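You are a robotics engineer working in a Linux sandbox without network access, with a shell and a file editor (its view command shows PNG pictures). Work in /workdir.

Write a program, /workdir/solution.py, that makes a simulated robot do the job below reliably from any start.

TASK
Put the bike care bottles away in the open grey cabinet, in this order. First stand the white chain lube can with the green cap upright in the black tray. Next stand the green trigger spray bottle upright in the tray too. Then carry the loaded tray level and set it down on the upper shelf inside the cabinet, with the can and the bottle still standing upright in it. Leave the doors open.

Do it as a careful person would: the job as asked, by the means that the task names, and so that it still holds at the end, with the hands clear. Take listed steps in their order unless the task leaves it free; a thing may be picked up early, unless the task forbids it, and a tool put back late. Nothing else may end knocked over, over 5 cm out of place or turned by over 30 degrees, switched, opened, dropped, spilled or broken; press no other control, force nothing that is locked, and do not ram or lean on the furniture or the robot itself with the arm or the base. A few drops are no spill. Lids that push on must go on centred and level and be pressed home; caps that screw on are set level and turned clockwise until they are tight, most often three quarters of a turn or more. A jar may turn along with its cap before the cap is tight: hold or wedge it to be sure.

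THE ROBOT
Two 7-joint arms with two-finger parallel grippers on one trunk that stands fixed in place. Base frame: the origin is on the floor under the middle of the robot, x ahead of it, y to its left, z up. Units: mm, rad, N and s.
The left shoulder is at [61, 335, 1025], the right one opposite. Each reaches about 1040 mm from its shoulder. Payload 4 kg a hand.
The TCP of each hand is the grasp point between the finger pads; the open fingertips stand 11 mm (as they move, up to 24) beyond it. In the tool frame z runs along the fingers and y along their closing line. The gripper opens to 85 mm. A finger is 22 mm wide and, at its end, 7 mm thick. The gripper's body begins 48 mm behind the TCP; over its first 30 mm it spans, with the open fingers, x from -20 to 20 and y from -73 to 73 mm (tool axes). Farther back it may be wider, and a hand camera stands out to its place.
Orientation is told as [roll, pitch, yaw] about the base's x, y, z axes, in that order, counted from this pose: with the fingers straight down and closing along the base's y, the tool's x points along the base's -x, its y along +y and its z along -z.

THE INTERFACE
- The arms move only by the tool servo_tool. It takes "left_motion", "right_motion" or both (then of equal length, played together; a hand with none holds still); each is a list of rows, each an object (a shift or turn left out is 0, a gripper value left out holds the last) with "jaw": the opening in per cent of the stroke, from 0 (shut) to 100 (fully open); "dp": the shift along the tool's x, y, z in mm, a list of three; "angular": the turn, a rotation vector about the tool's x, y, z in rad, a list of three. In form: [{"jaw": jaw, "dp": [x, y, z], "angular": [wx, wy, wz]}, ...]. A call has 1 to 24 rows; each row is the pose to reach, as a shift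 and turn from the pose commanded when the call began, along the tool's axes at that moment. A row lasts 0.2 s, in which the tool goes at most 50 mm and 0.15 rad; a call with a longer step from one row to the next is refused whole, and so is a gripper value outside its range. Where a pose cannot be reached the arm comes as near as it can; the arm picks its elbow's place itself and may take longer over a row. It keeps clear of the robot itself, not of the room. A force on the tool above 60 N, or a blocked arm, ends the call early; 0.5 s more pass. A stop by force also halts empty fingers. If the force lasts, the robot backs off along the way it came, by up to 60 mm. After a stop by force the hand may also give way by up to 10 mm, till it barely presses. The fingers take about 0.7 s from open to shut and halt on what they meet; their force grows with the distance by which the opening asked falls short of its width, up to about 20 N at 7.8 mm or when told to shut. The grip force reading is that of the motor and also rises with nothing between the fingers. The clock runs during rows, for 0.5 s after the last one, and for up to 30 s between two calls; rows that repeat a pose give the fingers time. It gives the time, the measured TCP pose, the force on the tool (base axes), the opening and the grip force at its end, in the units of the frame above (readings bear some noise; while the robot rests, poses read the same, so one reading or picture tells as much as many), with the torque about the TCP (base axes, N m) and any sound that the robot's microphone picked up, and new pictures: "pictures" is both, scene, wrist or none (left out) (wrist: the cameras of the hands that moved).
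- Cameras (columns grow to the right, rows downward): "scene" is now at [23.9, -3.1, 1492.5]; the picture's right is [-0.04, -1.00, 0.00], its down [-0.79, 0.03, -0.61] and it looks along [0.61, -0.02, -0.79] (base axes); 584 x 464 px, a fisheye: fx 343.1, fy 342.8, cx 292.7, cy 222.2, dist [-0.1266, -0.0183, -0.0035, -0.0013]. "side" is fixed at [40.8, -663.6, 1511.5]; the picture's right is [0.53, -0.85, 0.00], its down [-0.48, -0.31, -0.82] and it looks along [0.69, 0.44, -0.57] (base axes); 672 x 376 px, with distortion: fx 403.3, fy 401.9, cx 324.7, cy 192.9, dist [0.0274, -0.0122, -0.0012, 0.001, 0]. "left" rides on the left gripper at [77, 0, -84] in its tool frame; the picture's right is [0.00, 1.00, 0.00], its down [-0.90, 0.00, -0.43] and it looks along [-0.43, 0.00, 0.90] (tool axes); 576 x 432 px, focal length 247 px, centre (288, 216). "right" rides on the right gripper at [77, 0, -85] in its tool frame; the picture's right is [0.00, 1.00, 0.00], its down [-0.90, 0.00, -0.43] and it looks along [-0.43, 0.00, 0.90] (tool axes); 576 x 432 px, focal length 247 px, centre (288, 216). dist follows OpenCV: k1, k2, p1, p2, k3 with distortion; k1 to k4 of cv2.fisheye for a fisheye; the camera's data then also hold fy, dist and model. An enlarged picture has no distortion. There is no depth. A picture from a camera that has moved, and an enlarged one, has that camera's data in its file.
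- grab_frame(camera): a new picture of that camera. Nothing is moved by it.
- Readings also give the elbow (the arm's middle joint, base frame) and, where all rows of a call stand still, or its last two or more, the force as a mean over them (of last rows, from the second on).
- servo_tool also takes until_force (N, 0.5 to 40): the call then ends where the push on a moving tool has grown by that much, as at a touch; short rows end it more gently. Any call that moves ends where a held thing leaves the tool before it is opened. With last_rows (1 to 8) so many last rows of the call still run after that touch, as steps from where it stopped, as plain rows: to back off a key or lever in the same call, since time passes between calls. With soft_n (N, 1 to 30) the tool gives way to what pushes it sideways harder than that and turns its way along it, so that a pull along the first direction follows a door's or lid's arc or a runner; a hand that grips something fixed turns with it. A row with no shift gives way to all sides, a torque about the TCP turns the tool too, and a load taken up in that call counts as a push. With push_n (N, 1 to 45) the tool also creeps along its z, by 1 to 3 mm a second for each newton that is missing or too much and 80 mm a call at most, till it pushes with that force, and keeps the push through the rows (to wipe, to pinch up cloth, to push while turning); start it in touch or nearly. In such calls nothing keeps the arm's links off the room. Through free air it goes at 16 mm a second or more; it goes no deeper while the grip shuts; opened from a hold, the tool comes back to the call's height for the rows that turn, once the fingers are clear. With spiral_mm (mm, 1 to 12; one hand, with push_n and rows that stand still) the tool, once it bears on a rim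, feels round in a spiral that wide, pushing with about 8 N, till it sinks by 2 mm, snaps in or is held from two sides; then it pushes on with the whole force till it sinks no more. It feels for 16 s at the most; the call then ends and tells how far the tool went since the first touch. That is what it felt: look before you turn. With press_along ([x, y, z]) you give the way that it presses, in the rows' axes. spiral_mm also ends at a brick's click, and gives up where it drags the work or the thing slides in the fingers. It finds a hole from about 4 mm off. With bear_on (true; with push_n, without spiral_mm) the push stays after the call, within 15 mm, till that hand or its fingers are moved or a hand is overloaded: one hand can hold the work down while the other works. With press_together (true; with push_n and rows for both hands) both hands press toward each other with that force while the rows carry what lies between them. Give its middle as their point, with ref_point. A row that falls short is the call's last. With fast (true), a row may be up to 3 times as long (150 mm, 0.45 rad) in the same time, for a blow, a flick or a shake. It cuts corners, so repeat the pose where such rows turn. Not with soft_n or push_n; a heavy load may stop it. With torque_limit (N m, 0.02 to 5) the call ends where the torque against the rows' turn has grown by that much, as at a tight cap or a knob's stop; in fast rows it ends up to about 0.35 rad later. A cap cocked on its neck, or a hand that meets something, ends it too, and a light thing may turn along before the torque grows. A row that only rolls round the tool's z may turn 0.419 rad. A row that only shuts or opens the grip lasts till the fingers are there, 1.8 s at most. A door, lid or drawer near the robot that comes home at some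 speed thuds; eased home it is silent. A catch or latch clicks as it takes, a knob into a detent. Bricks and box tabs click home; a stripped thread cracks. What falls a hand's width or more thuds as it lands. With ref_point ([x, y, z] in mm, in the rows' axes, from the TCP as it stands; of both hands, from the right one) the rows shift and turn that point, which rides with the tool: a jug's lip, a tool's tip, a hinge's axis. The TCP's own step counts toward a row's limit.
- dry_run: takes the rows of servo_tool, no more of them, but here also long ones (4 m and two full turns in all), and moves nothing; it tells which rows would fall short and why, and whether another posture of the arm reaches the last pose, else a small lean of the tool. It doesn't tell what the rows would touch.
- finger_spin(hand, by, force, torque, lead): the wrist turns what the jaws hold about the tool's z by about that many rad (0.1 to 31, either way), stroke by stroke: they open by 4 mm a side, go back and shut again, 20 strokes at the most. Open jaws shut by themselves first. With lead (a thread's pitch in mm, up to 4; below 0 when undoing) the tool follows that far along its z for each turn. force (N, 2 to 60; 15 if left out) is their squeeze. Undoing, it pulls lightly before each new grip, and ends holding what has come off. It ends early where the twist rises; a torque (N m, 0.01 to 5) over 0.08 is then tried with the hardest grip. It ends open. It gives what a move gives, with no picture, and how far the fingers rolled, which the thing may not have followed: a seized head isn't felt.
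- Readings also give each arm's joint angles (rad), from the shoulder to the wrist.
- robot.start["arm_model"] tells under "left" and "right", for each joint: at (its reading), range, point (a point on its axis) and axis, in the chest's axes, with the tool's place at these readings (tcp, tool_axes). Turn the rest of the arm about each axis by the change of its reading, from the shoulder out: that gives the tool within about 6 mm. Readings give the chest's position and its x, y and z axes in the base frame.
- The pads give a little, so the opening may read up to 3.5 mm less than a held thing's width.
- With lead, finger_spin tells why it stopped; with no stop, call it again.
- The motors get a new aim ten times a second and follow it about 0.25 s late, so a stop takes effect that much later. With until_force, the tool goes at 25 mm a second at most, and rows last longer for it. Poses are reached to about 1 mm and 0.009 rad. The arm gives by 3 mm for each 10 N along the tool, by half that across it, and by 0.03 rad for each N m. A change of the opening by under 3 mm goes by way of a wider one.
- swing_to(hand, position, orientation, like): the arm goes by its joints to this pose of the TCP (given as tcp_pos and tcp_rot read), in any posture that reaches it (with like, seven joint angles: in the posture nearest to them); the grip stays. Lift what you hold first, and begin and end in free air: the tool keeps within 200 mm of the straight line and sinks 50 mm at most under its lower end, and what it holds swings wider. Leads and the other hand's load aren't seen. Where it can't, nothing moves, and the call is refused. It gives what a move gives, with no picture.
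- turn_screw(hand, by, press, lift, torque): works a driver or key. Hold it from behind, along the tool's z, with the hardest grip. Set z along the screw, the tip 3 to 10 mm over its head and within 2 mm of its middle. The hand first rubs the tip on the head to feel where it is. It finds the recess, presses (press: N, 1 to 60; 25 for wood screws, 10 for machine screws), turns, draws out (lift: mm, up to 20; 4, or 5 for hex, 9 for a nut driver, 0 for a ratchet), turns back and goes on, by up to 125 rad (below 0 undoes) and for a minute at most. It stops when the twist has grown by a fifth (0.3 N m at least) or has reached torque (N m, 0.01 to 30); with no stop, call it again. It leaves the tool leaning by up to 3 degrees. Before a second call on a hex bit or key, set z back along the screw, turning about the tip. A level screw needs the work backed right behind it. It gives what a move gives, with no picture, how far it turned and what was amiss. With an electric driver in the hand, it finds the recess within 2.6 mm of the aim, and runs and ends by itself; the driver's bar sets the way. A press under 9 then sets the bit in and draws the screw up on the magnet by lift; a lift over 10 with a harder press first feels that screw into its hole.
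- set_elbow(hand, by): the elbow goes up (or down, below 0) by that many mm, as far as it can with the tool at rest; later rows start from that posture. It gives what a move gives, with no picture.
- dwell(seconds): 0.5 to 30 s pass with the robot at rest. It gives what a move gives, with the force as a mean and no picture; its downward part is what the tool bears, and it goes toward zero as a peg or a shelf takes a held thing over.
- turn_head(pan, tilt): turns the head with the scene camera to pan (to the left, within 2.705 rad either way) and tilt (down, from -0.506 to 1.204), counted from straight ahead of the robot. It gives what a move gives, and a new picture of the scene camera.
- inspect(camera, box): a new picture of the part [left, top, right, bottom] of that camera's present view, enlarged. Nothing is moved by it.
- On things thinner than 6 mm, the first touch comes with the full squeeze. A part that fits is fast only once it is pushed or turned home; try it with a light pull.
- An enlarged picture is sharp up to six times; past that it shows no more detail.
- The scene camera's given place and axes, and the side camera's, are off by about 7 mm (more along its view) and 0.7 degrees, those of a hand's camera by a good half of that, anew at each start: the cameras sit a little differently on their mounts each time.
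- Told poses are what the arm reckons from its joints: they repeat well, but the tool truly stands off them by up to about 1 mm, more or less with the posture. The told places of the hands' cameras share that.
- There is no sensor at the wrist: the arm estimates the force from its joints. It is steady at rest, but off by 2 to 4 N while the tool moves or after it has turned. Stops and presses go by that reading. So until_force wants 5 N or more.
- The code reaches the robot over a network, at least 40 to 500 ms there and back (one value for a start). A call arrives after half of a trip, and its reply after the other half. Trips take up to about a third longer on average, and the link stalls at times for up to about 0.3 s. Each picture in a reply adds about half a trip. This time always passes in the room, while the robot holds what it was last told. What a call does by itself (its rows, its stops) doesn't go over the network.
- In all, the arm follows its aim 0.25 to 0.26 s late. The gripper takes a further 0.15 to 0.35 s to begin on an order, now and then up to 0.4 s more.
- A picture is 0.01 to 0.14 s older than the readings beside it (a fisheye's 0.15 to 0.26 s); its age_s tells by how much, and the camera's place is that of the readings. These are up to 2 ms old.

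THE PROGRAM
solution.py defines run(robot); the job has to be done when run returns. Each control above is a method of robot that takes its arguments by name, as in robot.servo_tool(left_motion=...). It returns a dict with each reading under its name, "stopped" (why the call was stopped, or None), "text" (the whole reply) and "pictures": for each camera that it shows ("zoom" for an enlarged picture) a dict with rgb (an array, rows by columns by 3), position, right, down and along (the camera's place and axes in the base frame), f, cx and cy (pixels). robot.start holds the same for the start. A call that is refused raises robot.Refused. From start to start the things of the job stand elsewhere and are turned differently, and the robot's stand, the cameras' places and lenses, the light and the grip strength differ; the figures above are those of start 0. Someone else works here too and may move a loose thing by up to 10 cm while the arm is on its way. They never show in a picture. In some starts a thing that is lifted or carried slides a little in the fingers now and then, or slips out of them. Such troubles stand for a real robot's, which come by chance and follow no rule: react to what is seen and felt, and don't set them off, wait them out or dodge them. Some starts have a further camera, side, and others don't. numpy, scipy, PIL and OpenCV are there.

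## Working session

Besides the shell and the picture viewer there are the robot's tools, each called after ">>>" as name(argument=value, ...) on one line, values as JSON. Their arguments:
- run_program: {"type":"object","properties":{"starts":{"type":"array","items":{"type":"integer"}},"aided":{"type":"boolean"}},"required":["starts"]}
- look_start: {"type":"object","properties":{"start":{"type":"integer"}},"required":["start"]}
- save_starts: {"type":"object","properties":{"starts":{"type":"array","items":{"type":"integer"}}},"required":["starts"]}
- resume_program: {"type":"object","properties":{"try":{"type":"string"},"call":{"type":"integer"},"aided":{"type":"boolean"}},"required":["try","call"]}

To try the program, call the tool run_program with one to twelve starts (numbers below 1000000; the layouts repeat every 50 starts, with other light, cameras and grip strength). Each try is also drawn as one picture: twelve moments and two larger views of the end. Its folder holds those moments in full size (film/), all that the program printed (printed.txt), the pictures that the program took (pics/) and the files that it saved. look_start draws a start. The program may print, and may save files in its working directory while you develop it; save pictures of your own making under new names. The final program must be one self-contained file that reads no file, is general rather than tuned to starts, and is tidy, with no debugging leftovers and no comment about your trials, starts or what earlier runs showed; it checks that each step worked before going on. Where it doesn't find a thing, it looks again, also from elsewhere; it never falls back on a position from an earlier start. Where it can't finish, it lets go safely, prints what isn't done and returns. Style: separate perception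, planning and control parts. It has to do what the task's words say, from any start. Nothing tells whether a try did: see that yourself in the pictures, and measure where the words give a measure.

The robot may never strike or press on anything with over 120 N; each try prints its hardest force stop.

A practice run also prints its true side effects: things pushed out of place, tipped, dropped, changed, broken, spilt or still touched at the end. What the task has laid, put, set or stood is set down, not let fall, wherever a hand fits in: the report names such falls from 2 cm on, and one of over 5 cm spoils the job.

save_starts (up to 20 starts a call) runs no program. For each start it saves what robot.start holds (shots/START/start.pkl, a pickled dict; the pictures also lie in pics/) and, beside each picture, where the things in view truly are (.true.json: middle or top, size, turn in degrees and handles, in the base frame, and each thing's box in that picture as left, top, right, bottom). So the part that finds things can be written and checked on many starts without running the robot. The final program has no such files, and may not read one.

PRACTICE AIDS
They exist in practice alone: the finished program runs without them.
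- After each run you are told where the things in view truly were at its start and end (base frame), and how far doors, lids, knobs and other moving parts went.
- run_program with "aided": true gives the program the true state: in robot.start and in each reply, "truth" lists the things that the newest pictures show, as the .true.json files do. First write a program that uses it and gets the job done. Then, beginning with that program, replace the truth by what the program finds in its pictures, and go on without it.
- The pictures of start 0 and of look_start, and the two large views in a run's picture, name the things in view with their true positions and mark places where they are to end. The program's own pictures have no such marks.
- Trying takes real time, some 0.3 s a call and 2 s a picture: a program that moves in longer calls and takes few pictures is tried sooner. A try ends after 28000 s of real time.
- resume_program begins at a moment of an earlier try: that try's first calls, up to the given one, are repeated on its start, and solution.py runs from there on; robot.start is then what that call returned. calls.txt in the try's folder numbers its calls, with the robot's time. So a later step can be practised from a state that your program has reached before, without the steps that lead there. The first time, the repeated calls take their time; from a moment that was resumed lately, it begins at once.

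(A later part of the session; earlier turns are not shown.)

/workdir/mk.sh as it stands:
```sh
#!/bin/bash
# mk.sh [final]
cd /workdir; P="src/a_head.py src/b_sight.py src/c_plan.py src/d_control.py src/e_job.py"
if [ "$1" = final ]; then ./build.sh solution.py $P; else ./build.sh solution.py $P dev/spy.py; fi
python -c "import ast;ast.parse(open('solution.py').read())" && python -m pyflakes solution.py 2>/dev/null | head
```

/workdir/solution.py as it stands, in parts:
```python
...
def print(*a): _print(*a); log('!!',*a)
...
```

>>> run_program(starts=[198,199,200,201,202,203,204,205,206,207,208,209])

```text
start 198: the program ran to its end; ended at 335 s after 300 calls; force stops 0; side effects: none; picture: runs/053_start198/film.png
truly, at the start (base frame, mm): chain lube can middle [741.0, 128.0, 981.0], turned -136.0 degrees; gear tray top [882.0, -95.0, 903.0], turned 86.0 degrees; bike cleaner bottle middle [731.0, -303.0, 1012.0], turned 123.0 degrees; gear tray middle [882.0, -95.0, 917.0], turned 86.0 degrees; top garage cabinet shelf top [777.0, -170.0, 482.0], turned -90.0 degrees; bike cleaner bottle trigger middle [747.0, -329.0, 1080.0], turned to -0.0 degrees (shut 0.0, open 20.0); top tool cabinet drawer middle [661.0, 700.0, 872.0], slid to 0.0 (shut 0.0, open 375.0)
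truly, at the end (base frame, mm): chain lube can middle [734.0, -144.0, 567.0], turned -130.0 degrees; gear tray top [687.0, -151.0, 485.0], turned 100.0 degrees; bike cleaner bottle middle [659.0, -155.0, 598.0], turned -169.0 degrees; gear tray middle [687.0, -151.0, 499.0], turned 100.0 degrees; top garage cabinet shelf top [777.0, -170.0, 482.0], turned -90.0 degrees; bike cleaner bottle trigger middle [689.0, -149.0, 666.0], turned to -0.0 degrees (shut 0.0, open 20.0); lid middle [734.0, -144.0, 639.0], turned -130.0 degrees; masking tape middle [826.0, -274.0, 494.0], turned -88.0 degrees; left garage cabinet door middle [369.0, 216.0, 470.0], turned to 105.0 degrees (shut 0.0, open 105.0); funnel middle [836.0, 29.0, 544.0], turned -96.0 degrees; right garage cabinet door middle [369.0, -556.0, 470.0], turned to 105.0 degrees (shut 0.0, open 105.0)
truly, parts that move: bike cleaner bottle trigger turns from 0 (shut) to 20 (open) degrees: -0 at the start, -0 to -0 on the way, -0 at the end; top tool cabinet drawer slides from 0 (shut) to 375 (open) mm: 0 at the start, 0 to 0 on the way, 0 at the end; left garage cabinet door turns from 0 (shut) to 105 (open) degrees: 105 at the start, 105 to 105 on the way, 105 at the end; right garage cabinet door turns from 0 (shut) to 105 (open) degrees: 105 at the start, 105 to 105 on the way, 105 at the end
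   slid tray 5 look 8
The tray slid in the fingers; gripping it again.
   slid tray -4 look 10
   slid tray 4 look 13
   slid tray 15 look 14
Setback: the tray is slipping out of the fingers.
   slid bottle 4 look 44
   slid tray 8 look 60
   slid tray -5 look 61
The loaded tray stands on the upper shelf.

start 199: the program ran to its end; ended at 263 s after 191 calls; force stops 0; side effects: none; picture: runs/053_start199/film.png
truly, at the start (base frame, mm): chain lube can middle [637.0, 217.0, 981.0], turned 86.0 degrees; gear tray top [682.0, -105.0, 903.0], turned 105.0 degrees; bike cleaner bottle middle [862.0, -351.0, 1012.0], turned 52.0 degrees; gear tray middle [682.0, -105.0, 917.0], turned 105.0 degrees; top garage cabinet shelf top [777.0, -120.0, 482.0], turned -90.0 degrees; lid middle [637.0, 217.0, 1053.0], turned 86.0 degrees
truly, at the end (base frame, mm): chain lube can middle [728.0, 8.0, 567.0], turned 71.0 degrees; gear tray top [680.0, 7.0, 485.0], turned 90.0 degrees; bike cleaner bottle middle [635.0, 8.0, 598.0], turned -7.0 degrees; gear tray middle [680.0, 7.0, 499.0], turned 90.0 degrees; top garage cabinet shelf top [777.0, -120.0, 482.0], turned -90.0 degrees; bike cleaner bottle trigger middle [605.0, 12.0, 666.0], turned to -0.0 degrees (shut 0.0, open 20.0); left garage cabinet door middle [369.0, 265.0, 470.0], turned to 105.0 degrees (shut 0.0, open 105.0); lid middle [728.0, 8.0, 639.0], turned 71.0 degrees; funnel middle [836.0, 49.0, 544.0], turned -96.0 degrees; masking tape middle [826.0, -224.0, 494.0], turned -88.0 degrees
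truly, parts that move: bike cleaner bottle trigger turns from 0 (shut) to 20 (open) degrees: -0 at the start, -0 to -0 on the way, -0 at the end; left garage cabinet door turns from 0 (shut) to 105 (open) degrees: 105 at the start, 105 to 105 on the way, 105 at the end
The loaded tray stands on the upper shelf.

start 200: the program ran to its end; ended at 212 s after 185 calls; force stops 0; side effects: none; picture: runs/053_start200/film.png
truly, at the start (base frame, mm): chain lube can middle [851.0, -21.0, 981.0], turned -170.0 degrees; gear tray top [637.0, -148.0, 903.0], turned 110.0 degrees; bike cleaner bottle middle [875.0, -400.0, 1012.0], turned -172.0 degrees; gear tray middle [637.0, -148.0, 917.0], turned 110.0 degrees; top garage cabinet shelf top [777.0, -120.0, 482.0], turned -90.0 degrees; lid middle [851.0, -21.0, 1053.0], turned -170.0 degrees
truly, at the end (base frame, mm): chain lube can middle [737.0, 46.0, 567.0], turned -171.0 degrees; gear tray top [689.0, 37.0, 485.0], turned 101.0 degrees; bike cleaner bottle middle [662.0, 30.0, 598.0], turned -168.0 degrees; gear tray middle [689.0, 37.0, 499.0], turned 101.0 degrees; top garage cabinet shelf top [777.0, -120.0, 482.0], turned -90.0 degrees; bike cleaner bottle trigger middle [692.0, 37.0, 666.0], turned to -0.0 degrees (shut 0.0, open 20.0); lid middle [737.0, 46.0, 639.0], turned -171.0 degrees; masking tape middle [826.0, -224.0, 494.0], turned -88.0 degrees; funnel middle [864.0, -7.0, 544.0], turned -96.0 degrees; left garage cabinet door middle [369.0, 265.0, 470.0], turned to 105.0 degrees (shut 0.0, open 105.0)
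truly, parts that move: bike cleaner bottle trigger turns from 0 (shut) to 20 (open) degrees: -0 at the start, -0 to -0 on the way, -0 at the end; left garage cabinet door turns from 0 (shut) to 105 (open) degrees: 105 at the start, 105 to 105 on the way, 105 at the end
   slid tray 6 look 36
The loaded tray stands on the upper shelf.

start 201: the program ran to its end; ended at 278 s after 231 calls; force stops 0; side effects: none; picture: runs/053_start201/film.png
truly, at the start (base frame, mm): chain lube can middle [658.0, 191.0, 981.0], turned -57.0 degrees; gear tray top [717.0, -33.0, 903.0], turned 32.0 degrees; bike cleaner bottle middle [761.0, -310.0, 1012.0], turned -58.0 degrees; gear tray middle [717.0, -33.0, 917.0], turned 32.0 degrees; top garage cabinet shelf top [777.0, -120.0, 482.0], turned -90.0 degrees; bike cleaner bottle trigger middle [745.0, -284.0, 1080.0], turned to -0.0 degrees (shut 0.0, open 20.0)
truly, at the end (base frame, mm): chain lube can middle [726.0, 8.0, 567.0], turned -58.0 degrees; gear tray top [677.0, 7.0, 485.0], turned 89.0 degrees; bike cleaner bottle middle [634.0, 9.0, 598.0], turned 1.0 degrees; gear tray middle [677.0, 7.0, 499.0], turned 89.0 degrees; top garage cabinet shelf top [777.0, -120.0, 482.0], turned -90.0 degrees; bike cleaner bottle trigger middle [603.0, 9.0, 666.0], turned to -0.0 degrees (shut 0.0, open 20.0); lid middle [726.0, 8.0, 639.0], turned -58.0 degrees; left garage cabinet door middle [369.0, 265.0, 470.0], turned to 105.0 degrees (shut 0.0, open 105.0); masking tape middle [826.0, -224.0, 494.0], turned -88.0 degrees; funnel middle [836.0, 104.0, 544.0], turned -96.0 degrees; right garage cabinet door middle [369.0, -506.0, 470.0], turned to 105.0 degrees (shut 0.0, open 105.0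)
truly, parts that move: bike cleaner bottle trigger turns from 0 (shut) to 20 (open) degrees: -0 at the start, -0 to -0 on the way, -0 at the end; right garage cabinet door turns from 0 (shut) to 105 (open) degrees: 105 at the start, 105 to 105 on the way, 105 at the end; left garage cabinet door turns from 0 (shut) to 105 (open) degrees: 105 at the start, 105 to 105 on the way, 105 at the end
   slid tray -7 look 46
The loaded tray stands on the upper shelf.

start 202: the program ran to its end; ended at 343 s after 233 calls; force stops 0; side effects: none; picture: runs/053_start202/film.png
truly, at the start (base frame, mm): chain lube can middle [662.0, 133.0, 981.0], turned -67.0 degrees; gear tray top [855.0, 58.0, 903.0], turned -110.0 degrees; bike cleaner bottle middle [640.0, -201.0, 1012.0], turned -23.0 degrees; gear tray middle [855.0, 58.0, 917.0], turned -110.0 degrees; top garage cabinet shelf top [777.0, -120.0, 482.0], turned -90.0 degrees; lid middle [662.0, 133.0, 1053.0], turned -67.0 degrees; bike cleaner bottle trigger middle [612.0, -189.0, 1080.0], turned to -0.0 degrees (shut 0.0, open 20.0)
truly, at the end (base frame, mm): chain lube can middle [746.0, -95.0, 567.0], turned -108.0 degrees; gear tray top [697.0, -85.0, 485.0], turned -101.0 degrees; bike cleaner bottle middle [655.0, -78.0, 598.0], turned -12.0 degrees; gear tray middle [697.0, -85.0, 499.0], turned -101.0 degrees; top garage cabinet shelf top [777.0, -120.0, 482.0], turned -90.0 degrees; bike cleaner bottle trigger middle [625.0, -72.0, 666.0], turned to -0.0 degrees (shut 0.0, open 20.0); lid middle [746.0, -95.0, 639.0], turned -108.0 degrees; masking tape middle [826.0, -224.0, 494.0], turned -88.0 degrees; left garage cabinet door middle [369.0, 265.0, 470.0],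 turned to 105.0 degrees (shut 0.0, open 105.0); funnel middle [870.0, -7.0, 544.0], turned -96.0 degrees; right garage cabinet door middle [369.0, -506.0, 470.0], turned to 105.0 degrees (shut 0.0, open 105.0)
truly, parts that move: bike cleaner bottle trigger turns from 0 (shut) to 20 (open) degrees: -0 at the start, -0 to -0 on the way, -0 at the end; left garage cabinet door turns from 0 (shut) to 105 (open) degrees: 105 at the start, 105 to 105 on the way, 105 at the end; right garage cabinet door turns from 0 (shut) to 105 (open) degrees: 105 at the start, 105 to 105 on the way, 105 at the end
   slid tray 4 look 44
   slid tray -5 look 46
The loaded tray stands on the upper shelf.

start 203: the program ran to its end; ended at 365 s after 229 calls; force stops 0; side effects: none; picture: runs/053_start203/film.png
truly, at the start (base frame, mm): chain lube can middle [799.0, 163.0, 981.0], turned -65.0 degrees; gear tray top [771.0, -84.0, 903.0], turned -53.0 degrees; bike cleaner bottle middle [885.0, -343.0, 1012.0], turned 125.0 degrees; gear tray middle [771.0, -84.0, 917.0], turned -53.0 degrees; top garage cabinet shelf top [777.0, -120.0, 482.0], turned -90.0 degrees
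truly, at the end (base frame, mm): chain lube can middle [722.0, -112.0, 567.0], turned -65.0 degrees; gear tray top [674.0, -111.0, 485.0], turned -91.0 degrees; bike cleaner bottle middle [647.0, -110.0, 598.0], turned -180.0 degrees; gear tray middle [674.0, -111.0, 499.0], turned -91.0 degrees; top garage cabinet shelf top [777.0, -120.0, 482.0], turned -90.0 degrees; bike cleaner bottle trigger middle [678.0, -110.0, 666.0], turned to -0.0 degrees (shut 0.0, open 20.0); lid middle [722.0, -112.0, 639.0], turned -65.0 degrees; masking tape middle [826.0, -224.0, 494.0], turned -88.0 degrees; left garage cabinet door middle [369.0, 266.0, 470.0], turned to 105.0 degrees (shut 0.0, open 105.0); funnel middle [887.0, -7.0, 544.0], turned -96.0 degrees; right garage cabinet door middle [369.0, -506.0, 470.0], turned to 105.0 degrees (shut 0.0, open 105.0)
truly, parts that move: bike cleaner bottle trigger turns from 0 (shut) to 20 (open) degrees: -0 at the start, -0 to -0 on the way, -0 at the end; right garage cabinet door turns from 0 (shut) to 105 (open) degrees: 105 at the start, 105 to 105 on the way, 105 at the end; left garage cabinet door turns from 0 (shut) to 105 (open) degrees: 105 at the start, 105 to 105 on the way, 105 at the end
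   slid tray -5 look 46
The loaded tray stands on the upper shelf.

start 204: the program ran to its end; ended at 229 s after 202 calls; force stops 0; side effects: none; picture: runs/053_start204/film.png
truly, at the start (base frame, mm): chain lube can middle [789.0, 120.0, 981.0], turned -48.0 degrees; gear tray top [767.0, -80.0, 903.0], turned -114.0 degrees; bike cleaner bottle middle [812.0, -321.0, 1012.0], turned -157.0 degrees; gear tray middle [767.0, -80.0, 917.0], turned -114.0 degrees; top garage cabinet shelf top [777.0, -120.0, 482.0], turned -90.0 degrees; lid middle [789.0, 120.0, 1053.0], turned -48.0 degrees
truly, at the end (base frame, mm): chain lube can middle [716.0, -8.0, 567.0], turned -24.0 degrees; gear tray top [671.0, -9.0, 485.0], turned -92.0 degrees; bike cleaner bottle middle [642.0, -8.0, 598.0], turned 178.0 degrees; gear tray middle [671.0, -9.0, 499.0], turned -92.0 degrees; top garage cabinet shelf top [777.0, -120.0, 482.0], turned -90.0 degrees; bike cleaner bottle trigger middle [673.0, -9.0, 666.0], turned to -0.0 degrees (shut 0.0, open 20.0); lid middle [716.0, -8.0, 639.0], turned -24.0 degrees; masking tape middle [826.0, -224.0, 494.0], turned -88.0 degrees; left garage cabinet door middle [369.0, 266.0, 470.0], turned to 105.0 degrees (shut 0.0, open 105.0); funnel middle [836.0, 56.0, 544.0], turned -96.0 degrees
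truly, parts that move: bike cleaner bottle trigger turns from 0 (shut) to 20 (open) degrees: -0 at the start, -0 to -0 on the way, -0 at the end; left garage cabinet door turns from 0 (shut) to 105 (open) degrees: 105 at the start, 105 to 105 on the way, 105 at the end; right garage cabinet door turns from 0 (shut) to 105 (open) degrees: 105 at the start, 105 to 105 on the way, 105 at the end
   slid can 20 look 8
The can slid in the fingers; gripping it again.
   slid tray 5 look 41
The loaded tray stands on the upper shelf.

start 205: the program ran to its end; ended at 289 s after 232 calls; force stops 0; side effects: none; picture: runs/053_start205/film.png
truly, at the start (base frame, mm): chain lube can middle [754.0, 185.0, 981.0], turned 137.0 degrees; gear tray top [660.0, -224.0, 903.0], turned 129.0 degrees; bike cleaner bottle middle [662.0, -414.0, 1012.0], turned -160.0 degrees; gear tray middle [660.0, -224.0, 917.0], turned 129.0 degrees; top garage cabinet shelf top [777.0, -120.0, 482.0], turned -90.0 degrees; lid middle [790.0, 550.0, 1220.0], turned -90.0 degrees; grease remover jug middle [790.0, 550.0, 1094.0], turned -90.0 degrees; bike cleaner bottle trigger middle [691.0, -404.0, 1080.0], turned to -0.0 degrees (shut 0.0, open 20.0); top tool cabinet drawer middle [662.0, 750.0, 872.0], slid to 0.0 (shut 0.0, open 375.0)
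truly, at the end (base frame, mm): chain lube can middle [740.0, -78.0, 567.0], turned 127.0 degrees; gear tray top [696.0, -70.0, 485.0], turned 80.0 degrees; bike cleaner bottle middle [668.0, -67.0, 598.0], turned 178.0 degrees; gear tray middle [696.0, -70.0, 499.0], turned 80.0 degrees; top garage cabinet shelf top [777.0, -120.0, 482.0], turned -90.0 degrees; bike cleaner bottle trigger middle [698.0, -68.0, 666.0], turned to -0.0 degrees (shut 0.0, open 20.0); lid middle [740.0, -78.0, 639.0], turned 127.0 degrees; masking tape middle [826.0, -224.0, 494.0], turned -88.0 degrees; funnel middle [836.0, 96.0, 544.0], turned -96.0 degrees; left garage cabinet door middle [369.0, 265.0, 470.0], turned to 105.0 degrees (shut 0.0, open 105.0); right garage cabinet door middle [369.0, -506.0, 470.0], turned to 105.0 degrees (shut 0.0, open 105.0)
truly, parts that move: bike cleaner bottle trigger turns from 0 (shut) to 20 (open) degrees: -0 at the start, -0 to -0 on the way, -0 at the end; top tool cabinet drawer slides from 0 (shut) to 375 (open) mm: 0 at the start, 0 to 0 on the way, 0 at the end; left garage cabinet door turns from 0 (shut) to 105 (open) degrees: 105 at the start, 105 to 105 on the way, 105 at the end; right garage cabinet door turns from 0 (shut) to 105 (open) degrees: 105 at the start, 105 to 105 on the way, 105 at the end
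The loaded tray stands on the upper shelf.

start 206: the program ran to its end; ended at 350 s after 241 calls; force stops 0; side effects: none; picture: runs/053_start206/film.png
truly, at the start (base frame, mm): chain lube can middle [820.0, 198.0, 981.0], turned 19.0 degrees; gear tray top [632.0, -151.0, 903.0], turned -87.0 degrees; bike cleaner bottle middle [819.0, -198.0, 1012.0], turned 56.0 degrees; gear tray middle [632.0, -151.0, 917.0], turned -87.0 degrees; top garage cabinet shelf top [777.0, -120.0, 482.0], turned -90.0 degrees
truly, at the end (base frame, mm): chain lube can middle [719.0, -51.0, 567.0], turned 18.0 degrees; gear tray top [671.0, -49.0, 485.0], turned -91.0 degrees; bike cleaner bottle middle [627.0, -48.0, 598.0], turned -3.0 degrees; gear tray middle [671.0, -49.0, 499.0], turned -91.0 degrees; top garage cabinet shelf top [777.0, -120.0, 482.0], turned -90.0 degrees; bike cleaner bottle trigger middle [596.0, -47.0, 666.0], turned to -0.0 degrees (shut 0.0, open 20.0); lid middle [719.0, -51.0, 639.0], turned 18.0 degrees; masking tape middle [826.0, -224.0, 494.0], turned -88.0 degrees; left garage cabinet door middle [369.0, 265.0, 470.0], turned to 105.0 degrees (shut 0.0, open 105.0); funnel middle [875.0, -7.0, 544.0], turned -96.0 degrees; right garage cabinet door middle [369.0, -506.0, 470.0], turned to 105.0 degrees (shut 0.0, open 105.0)
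truly, parts that move: bike cleaner bottle trigger turns from 0 (shut) to 20 (open) degrees: -0 at the start, -0 to -0 on the way, -0 at the end; left garage cabinet door turns from 0 (shut) to 105 (open) degrees: 105 at the start, 105 to 105 on the way, 105 at the end; right garage cabinet door turns from 0 (shut) to 105 (open) degrees: 105 at the start, 105 to 105 on the way, 105 at the end
The loaded tray stands on the upper shelf.

start 207: the program ran to its end; ended at 274 s after 236 calls; force stops 0; side effects: none; picture: runs/053_start207/film.png
truly, at the start (base frame, mm): chain lube can middle [629.0, -51.0, 981.0], turned -177.0 degrees; gear tray top [783.0, -205.0, 903.0], turned -86.0 degrees; bike cleaner bottle middle [843.0, -421.0, 1012.0], turned 150.0 degrees; gear tray middle [783.0, -205.0, 917.0], turned -86.0 degrees; top garage cabinet shelf top [777.0, -120.0, 482.0], turned -90.0 degrees; lid middle [629.0, -51.0, 1053.0], turned -177.0 degrees
truly, at the end (base frame, mm): chain lube can middle [722.0, 10.0, 567.0], turned -175.0 degrees; gear tray top [672.0, 7.0, 485.0], turned -88.0 degrees; bike cleaner bottle middle [646.0, 6.0, 598.0], turned -178.0 degrees; gear tray middle [672.0, 7.0, 499.0], turned -88.0 degrees; top garage cabinet shelf top [777.0, -120.0, 482.0], turned -90.0 degrees; bike cleaner bottle trigger middle [676.0, 7.0, 666.0], turned to -0.0 degrees (shut 0.0, open 20.0); lid middle [722.0, 10.0, 639.0], turned -175.0 degrees; funnel middle [836.0, -75.0, 544.0], turned -96.0 degrees; masking tape middle [826.0, -224.0, 494.0], turned -88.0 degrees; left garage cabinet door middle [369.0, 265.0, 470.0], turned to 105.0 degrees (shut 0.0, open 105.0)
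truly, parts that move: bike cleaner bottle trigger turns from 0 (shut) to 20 (open) degrees: -0 at the start, -0 to -0 on the way, -0 at the end; right garage cabinet door turns from 0 (shut) to 105 (open) degrees: 105 at the start, 105 to 105 on the way, 105 at the end; left garage cabinet door turns from 0 (shut) to 105 (open) degrees: 105 at the start, 105 to 105 on the way, 105 at the end
The loaded tray stands on the upper shelf.

start 208: the program ran to its end; ended at 413 s after 283 calls; force stops 0; side effects: none; picture: runs/053_start208/film.png
truly, at the start (base frame, mm): chain lube can middle [762.0, 33.0, 981.0], turned -11.0 degrees; gear tray top [672.0, -136.0, 903.0], turned 71.0 degrees; bike cleaner bottle middle [661.0, -409.0, 1012.0], turned 130.0 degrees; gear tray middle [672.0, -136.0, 917.0], turned 71.0 degrees; top garage cabinet shelf top [777.0, -120.0, 482.0], turned -90.0 degrees; lid middle [762.0, 33.0, 1053.0], turned -11.0 degrees; bike cleaner bottle trigger middle [681.0, -432.0, 1080.0], turned to -0.0 degrees (shut 0.0, open 20.0)
truly, at the end (base frame, mm): chain lube can middle [737.0, -156.0, 567.0], turned -10.0 degrees; gear tray top [689.0, -148.0, 485.0], turned 82.0 degrees; bike cleaner bottle middle [660.0, -142.0, 598.0], turned 167.0 degrees; gear tray middle [689.0, -148.0, 499.0], turned 82.0 degrees; top garage cabinet shelf top [777.0, -120.0, 482.0], turned -90.0 degrees; bike cleaner bottle trigger middle [690.0, -149.0, 666.0], turned to -0.0 degrees (shut 0.0, open 20.0); lid middle [737.0, -156.0, 639.0], turned -10.0 degrees; funnel middle [792.0, -7.0, 544.0], turned -96.0 degrees; masking tape middle [833.0, -225.0, 494.0], turned -86.0 degrees; right garage cabinet door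 middle [369.0, -506.0, 470.0], turned to 105.0 degrees (shut 0.0, open 105.0); left garage cabinet door middle [369.0, 265.0, 470.0], turned to 105.0 degrees (shut 0.0, open 105.0)
truly, parts that move: bike cleaner bottle trigger turns from 0 (shut) to 20 (open) degrees: -0 at the start, -0 to -0 on the way, -0 at the end; left garage cabinet door turns from 0 (shut) to 105 (open) degrees: 105 at the start, 105 to 105 on the way, 105 at the end; right garage cabinet door turns from 0 (shut) to 105 (open) degrees: 105 at the start, 105 to 105 on the way, 105 at the end
   slid tray 16 look 9
   snag 17 row 7 (left hand): the force on the tool changed 
   slid can 51 look 18
Setback: the can is slipping out of the fingers.
   slid tray 5 look 55
The loaded tray stands on the upper shelf.

start 209: the program ran to its end; ended at 257 s after 195 calls; force stops 0; side effects: none; picture: runs/053_start209/film.png
truly, at the start (base frame, mm): chain lube can middle [781.0, 221.0, 981.0], turned 110.0 degrees; gear tray top [667.0, -48.0, 903.0], turned -83.0 degrees; bike cleaner bottle middle [784.0, -403.0, 1012.0], turned -139.0 degrees; gear tray middle [667.0, -48.0, 917.0], turned -83.0 degrees; top garage cabinet shelf top [777.0, -120.0, 482.0], turned -90.0 degrees
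truly, at the end (base frame, mm): chain lube can middle [729.0, 2.0, 567.0], turned 121.0 degrees; bike cleaner bottle middle [656.0, -10.0, 598.0], turned -171.0 degrees; gear tray middle [684.0, -9.0, 499.0], turned -80.0 degrees; top garage cabinet shelf top [777.0, -120.0, 482.0], turned -90.0 degrees; bike cleaner bottle trigger middle [687.0, -5.0, 666.0], turned to -0.0 degrees (shut 0.0, open 20.0); lid middle [729.0, 2.0, 639.0], turned 121.0 degrees; masking tape middle [826.0, -224.0, 494.0], turned -88.0 degrees; left garage cabinet door middle [369.0, 265.0, 470.0], turned to 105.0 degrees (shut 0.0, open 105.0); funnel middle [836.0, 90.0, 544.0], turned -96.0 degrees
truly, parts that move: bike cleaner bottle trigger turns from 0 (shut) to 20 (open) degrees: -0 at the start, -0 to -0 on the way, -0 at the end; left garage cabinet door turns from 0 (shut) to 105 (open) degrees: 105 at the start, 105 to 105 on the way, 105 at the end; right garage cabinet door turns from 0 (shut) to 105 (open) degrees: 105 at the start, 105 to 105 on the way, 105 at the end
   slid bottle 20 look 18
The bottle slid in the fingers; gripping it again.
The loaded tray stands on the upper shelf.
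```

```bash
cd /workdir && ./mk.sh final && wc -l solution.py && awk 'length>120' solution.py | wc -l && echo "-- file access / debug words:" && grep -n -i -E 'open\(|pickle|import os|truth|\blog\(|debug|trial|earlier run|start [0-9]|layout|TODO' solution.py; echo "-- prints:"; grep -n 'print(' solution.py; echo "-- imports:"; grep -n -E '^(import|from) ' solution.py; python - <<'E'
import ast,re
s=open('/workdir/solution.py').read(); t=ast.parse(s)
names=[n.name for n in ast.walk(t) if isinstance(n,(ast.FunctionDef,ast.ClassDef))]
names+=[x.id for n in t.body if isinstance(n,ast.Assign) for g in n.targets for x in ast.walk(g) if isinstance(x,ast.Name)]
print('unused:',[n for n in set(names) if len(re.findall(r'\b'+n+r'\b',s))<2])
E
grep -n '#' solution.py | grep -v '=====' | cut -d'#' -f2- | cut -c1-130; md5sum solution.py
```

```text
1918 solution.py
0
-- file access / debug words:
500:        light = np.log(grey + 15)
501:        tint = np.log(blue + 15) - light
662:        tints = np.log(cv2.remap(view.rgb, np.float32(view.project(points)), None, cv2.INTER_LINEAR) + 10)
-- prints:
1626:                print(f"Setback: {setback}.")
1788:            print(f"The {name} slid in the fingers; gripping it again.")
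1898:            print(f"The carry is broken off: {setback}.")
1916:        print(f"Stopping: {reason}.")
1918:    print(f"Not done: {'; '.join(undone)}." if undone else "The loaded tray stands on the upper shelf.")
-- imports:
10:import contextlib
11:import itertools
12:from collections import namedtuple
14:import cv2
15:import numpy as np
16:from scipy.spatial.transform import Rotation
unused: ['run']
 Geometry and the shapes of things
 the tool's axes at orientation [0, 0, 0]
 Cabinet frame: on the floor under the middle of the top's front edge, x into the cabinet.
 Frames of the loose things: the middle of the foot, z up. The tray's x runs along its long
 side; the bottle's x points the way of its nozzle.
 where the walls are pinched, and their lean
 what goes into the tray, in this order
 of the tray
 Balls along the links: the joint that a link starts at, the fraction of its length, the radius.
 Perception
 Each thing is a set of edges. Those on its outline are sought in the pictures of all three
 cameras, and one least-squares fit gives the things' poses and the errors of the cameras' mounts.
 How the inside of an outline differs from the outside, and a clear step in each of these cues.
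 The cabinet's paint is a bluish grey, against which the tray is dark and yellowish.
 shares of an outline that are seen where they should be
 outline points seen beyond the likely share; mm
 mm within which edges are sought, in turn
 of a hand's picture; the gripper fills the rest
 Standard deviations of poses, at first and from look to look: shifts along x, y and z, then turns about them.
 first, second: normals of the faces that meet
 scale: pixels to a mm
 from the looks so far
 ---- taking pictures
 ---- weighing a pose
 its own head and neck hide the orange parts from behind
 ---- searching
 ---- fitting
 it is round
 Planning
 Every candidate motion gets a comfort: 1 where all clearances and joint limits have the room
 that is wished for, 0 where one of them has none.
 N m
 the hands lean outward beyond the walls, to stay clear of the load
 how high the tray goes over the ground, and over the shelf's edge
 The way down the cabinet's front: the x of the tray's far rim, and the height of its foot.
 The hands that carry the loaded tray, each with the sign of its wall's y: both hands, wherever both fit.
 of either arm: elbow up and out, camera on top
 GAZE: past the fingers, in the tool frame
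 tools: in the thing's frame
 joints: at the standoff
 poses of the carried thing
 of the trigger and the nozzle
 Things are kept low, in case they slip: how high over the top each is moved, and how high it crosses the rim.
 how far a held thing goes between two looks
 for each setback, the picks that led to it
 the robot's plate,
 its column,
 its neck
 and its head
 ---- judging postures and paths
 fingertips work close to things
 ---- moving an empty hand
 ---- picking a thing up and putting it down
 it comes in toward the can
 it may start in touch with another thing
 ---- carrying the loaded tray
 like ways fare alike
 ---- where the tray is loaded
 it would take a stopover
 Control
 mm in one row of the servo
 the commanded poses, from which rows count
 a free hand stands where it is commanded to
 The job
 ends a move in which the held thing slides down onto the top, before it is dragged
 the TCP's height on a thing that has slid
 near enough to a goal
 where the tray is to be loaded, and the hands that then carry it
 the thing in hand, and each holding tool's pose in its frame
 what stands on it
 the openings that the hands had before they gripped it
 ---- how things stand
 ---- the steps
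 ---- holding things
 ---- one thing in one hand
 the others may meet its rim, or each other
 ---- the loaded tray
28be5369961a10819cee0272565ba14f  solution.py
```

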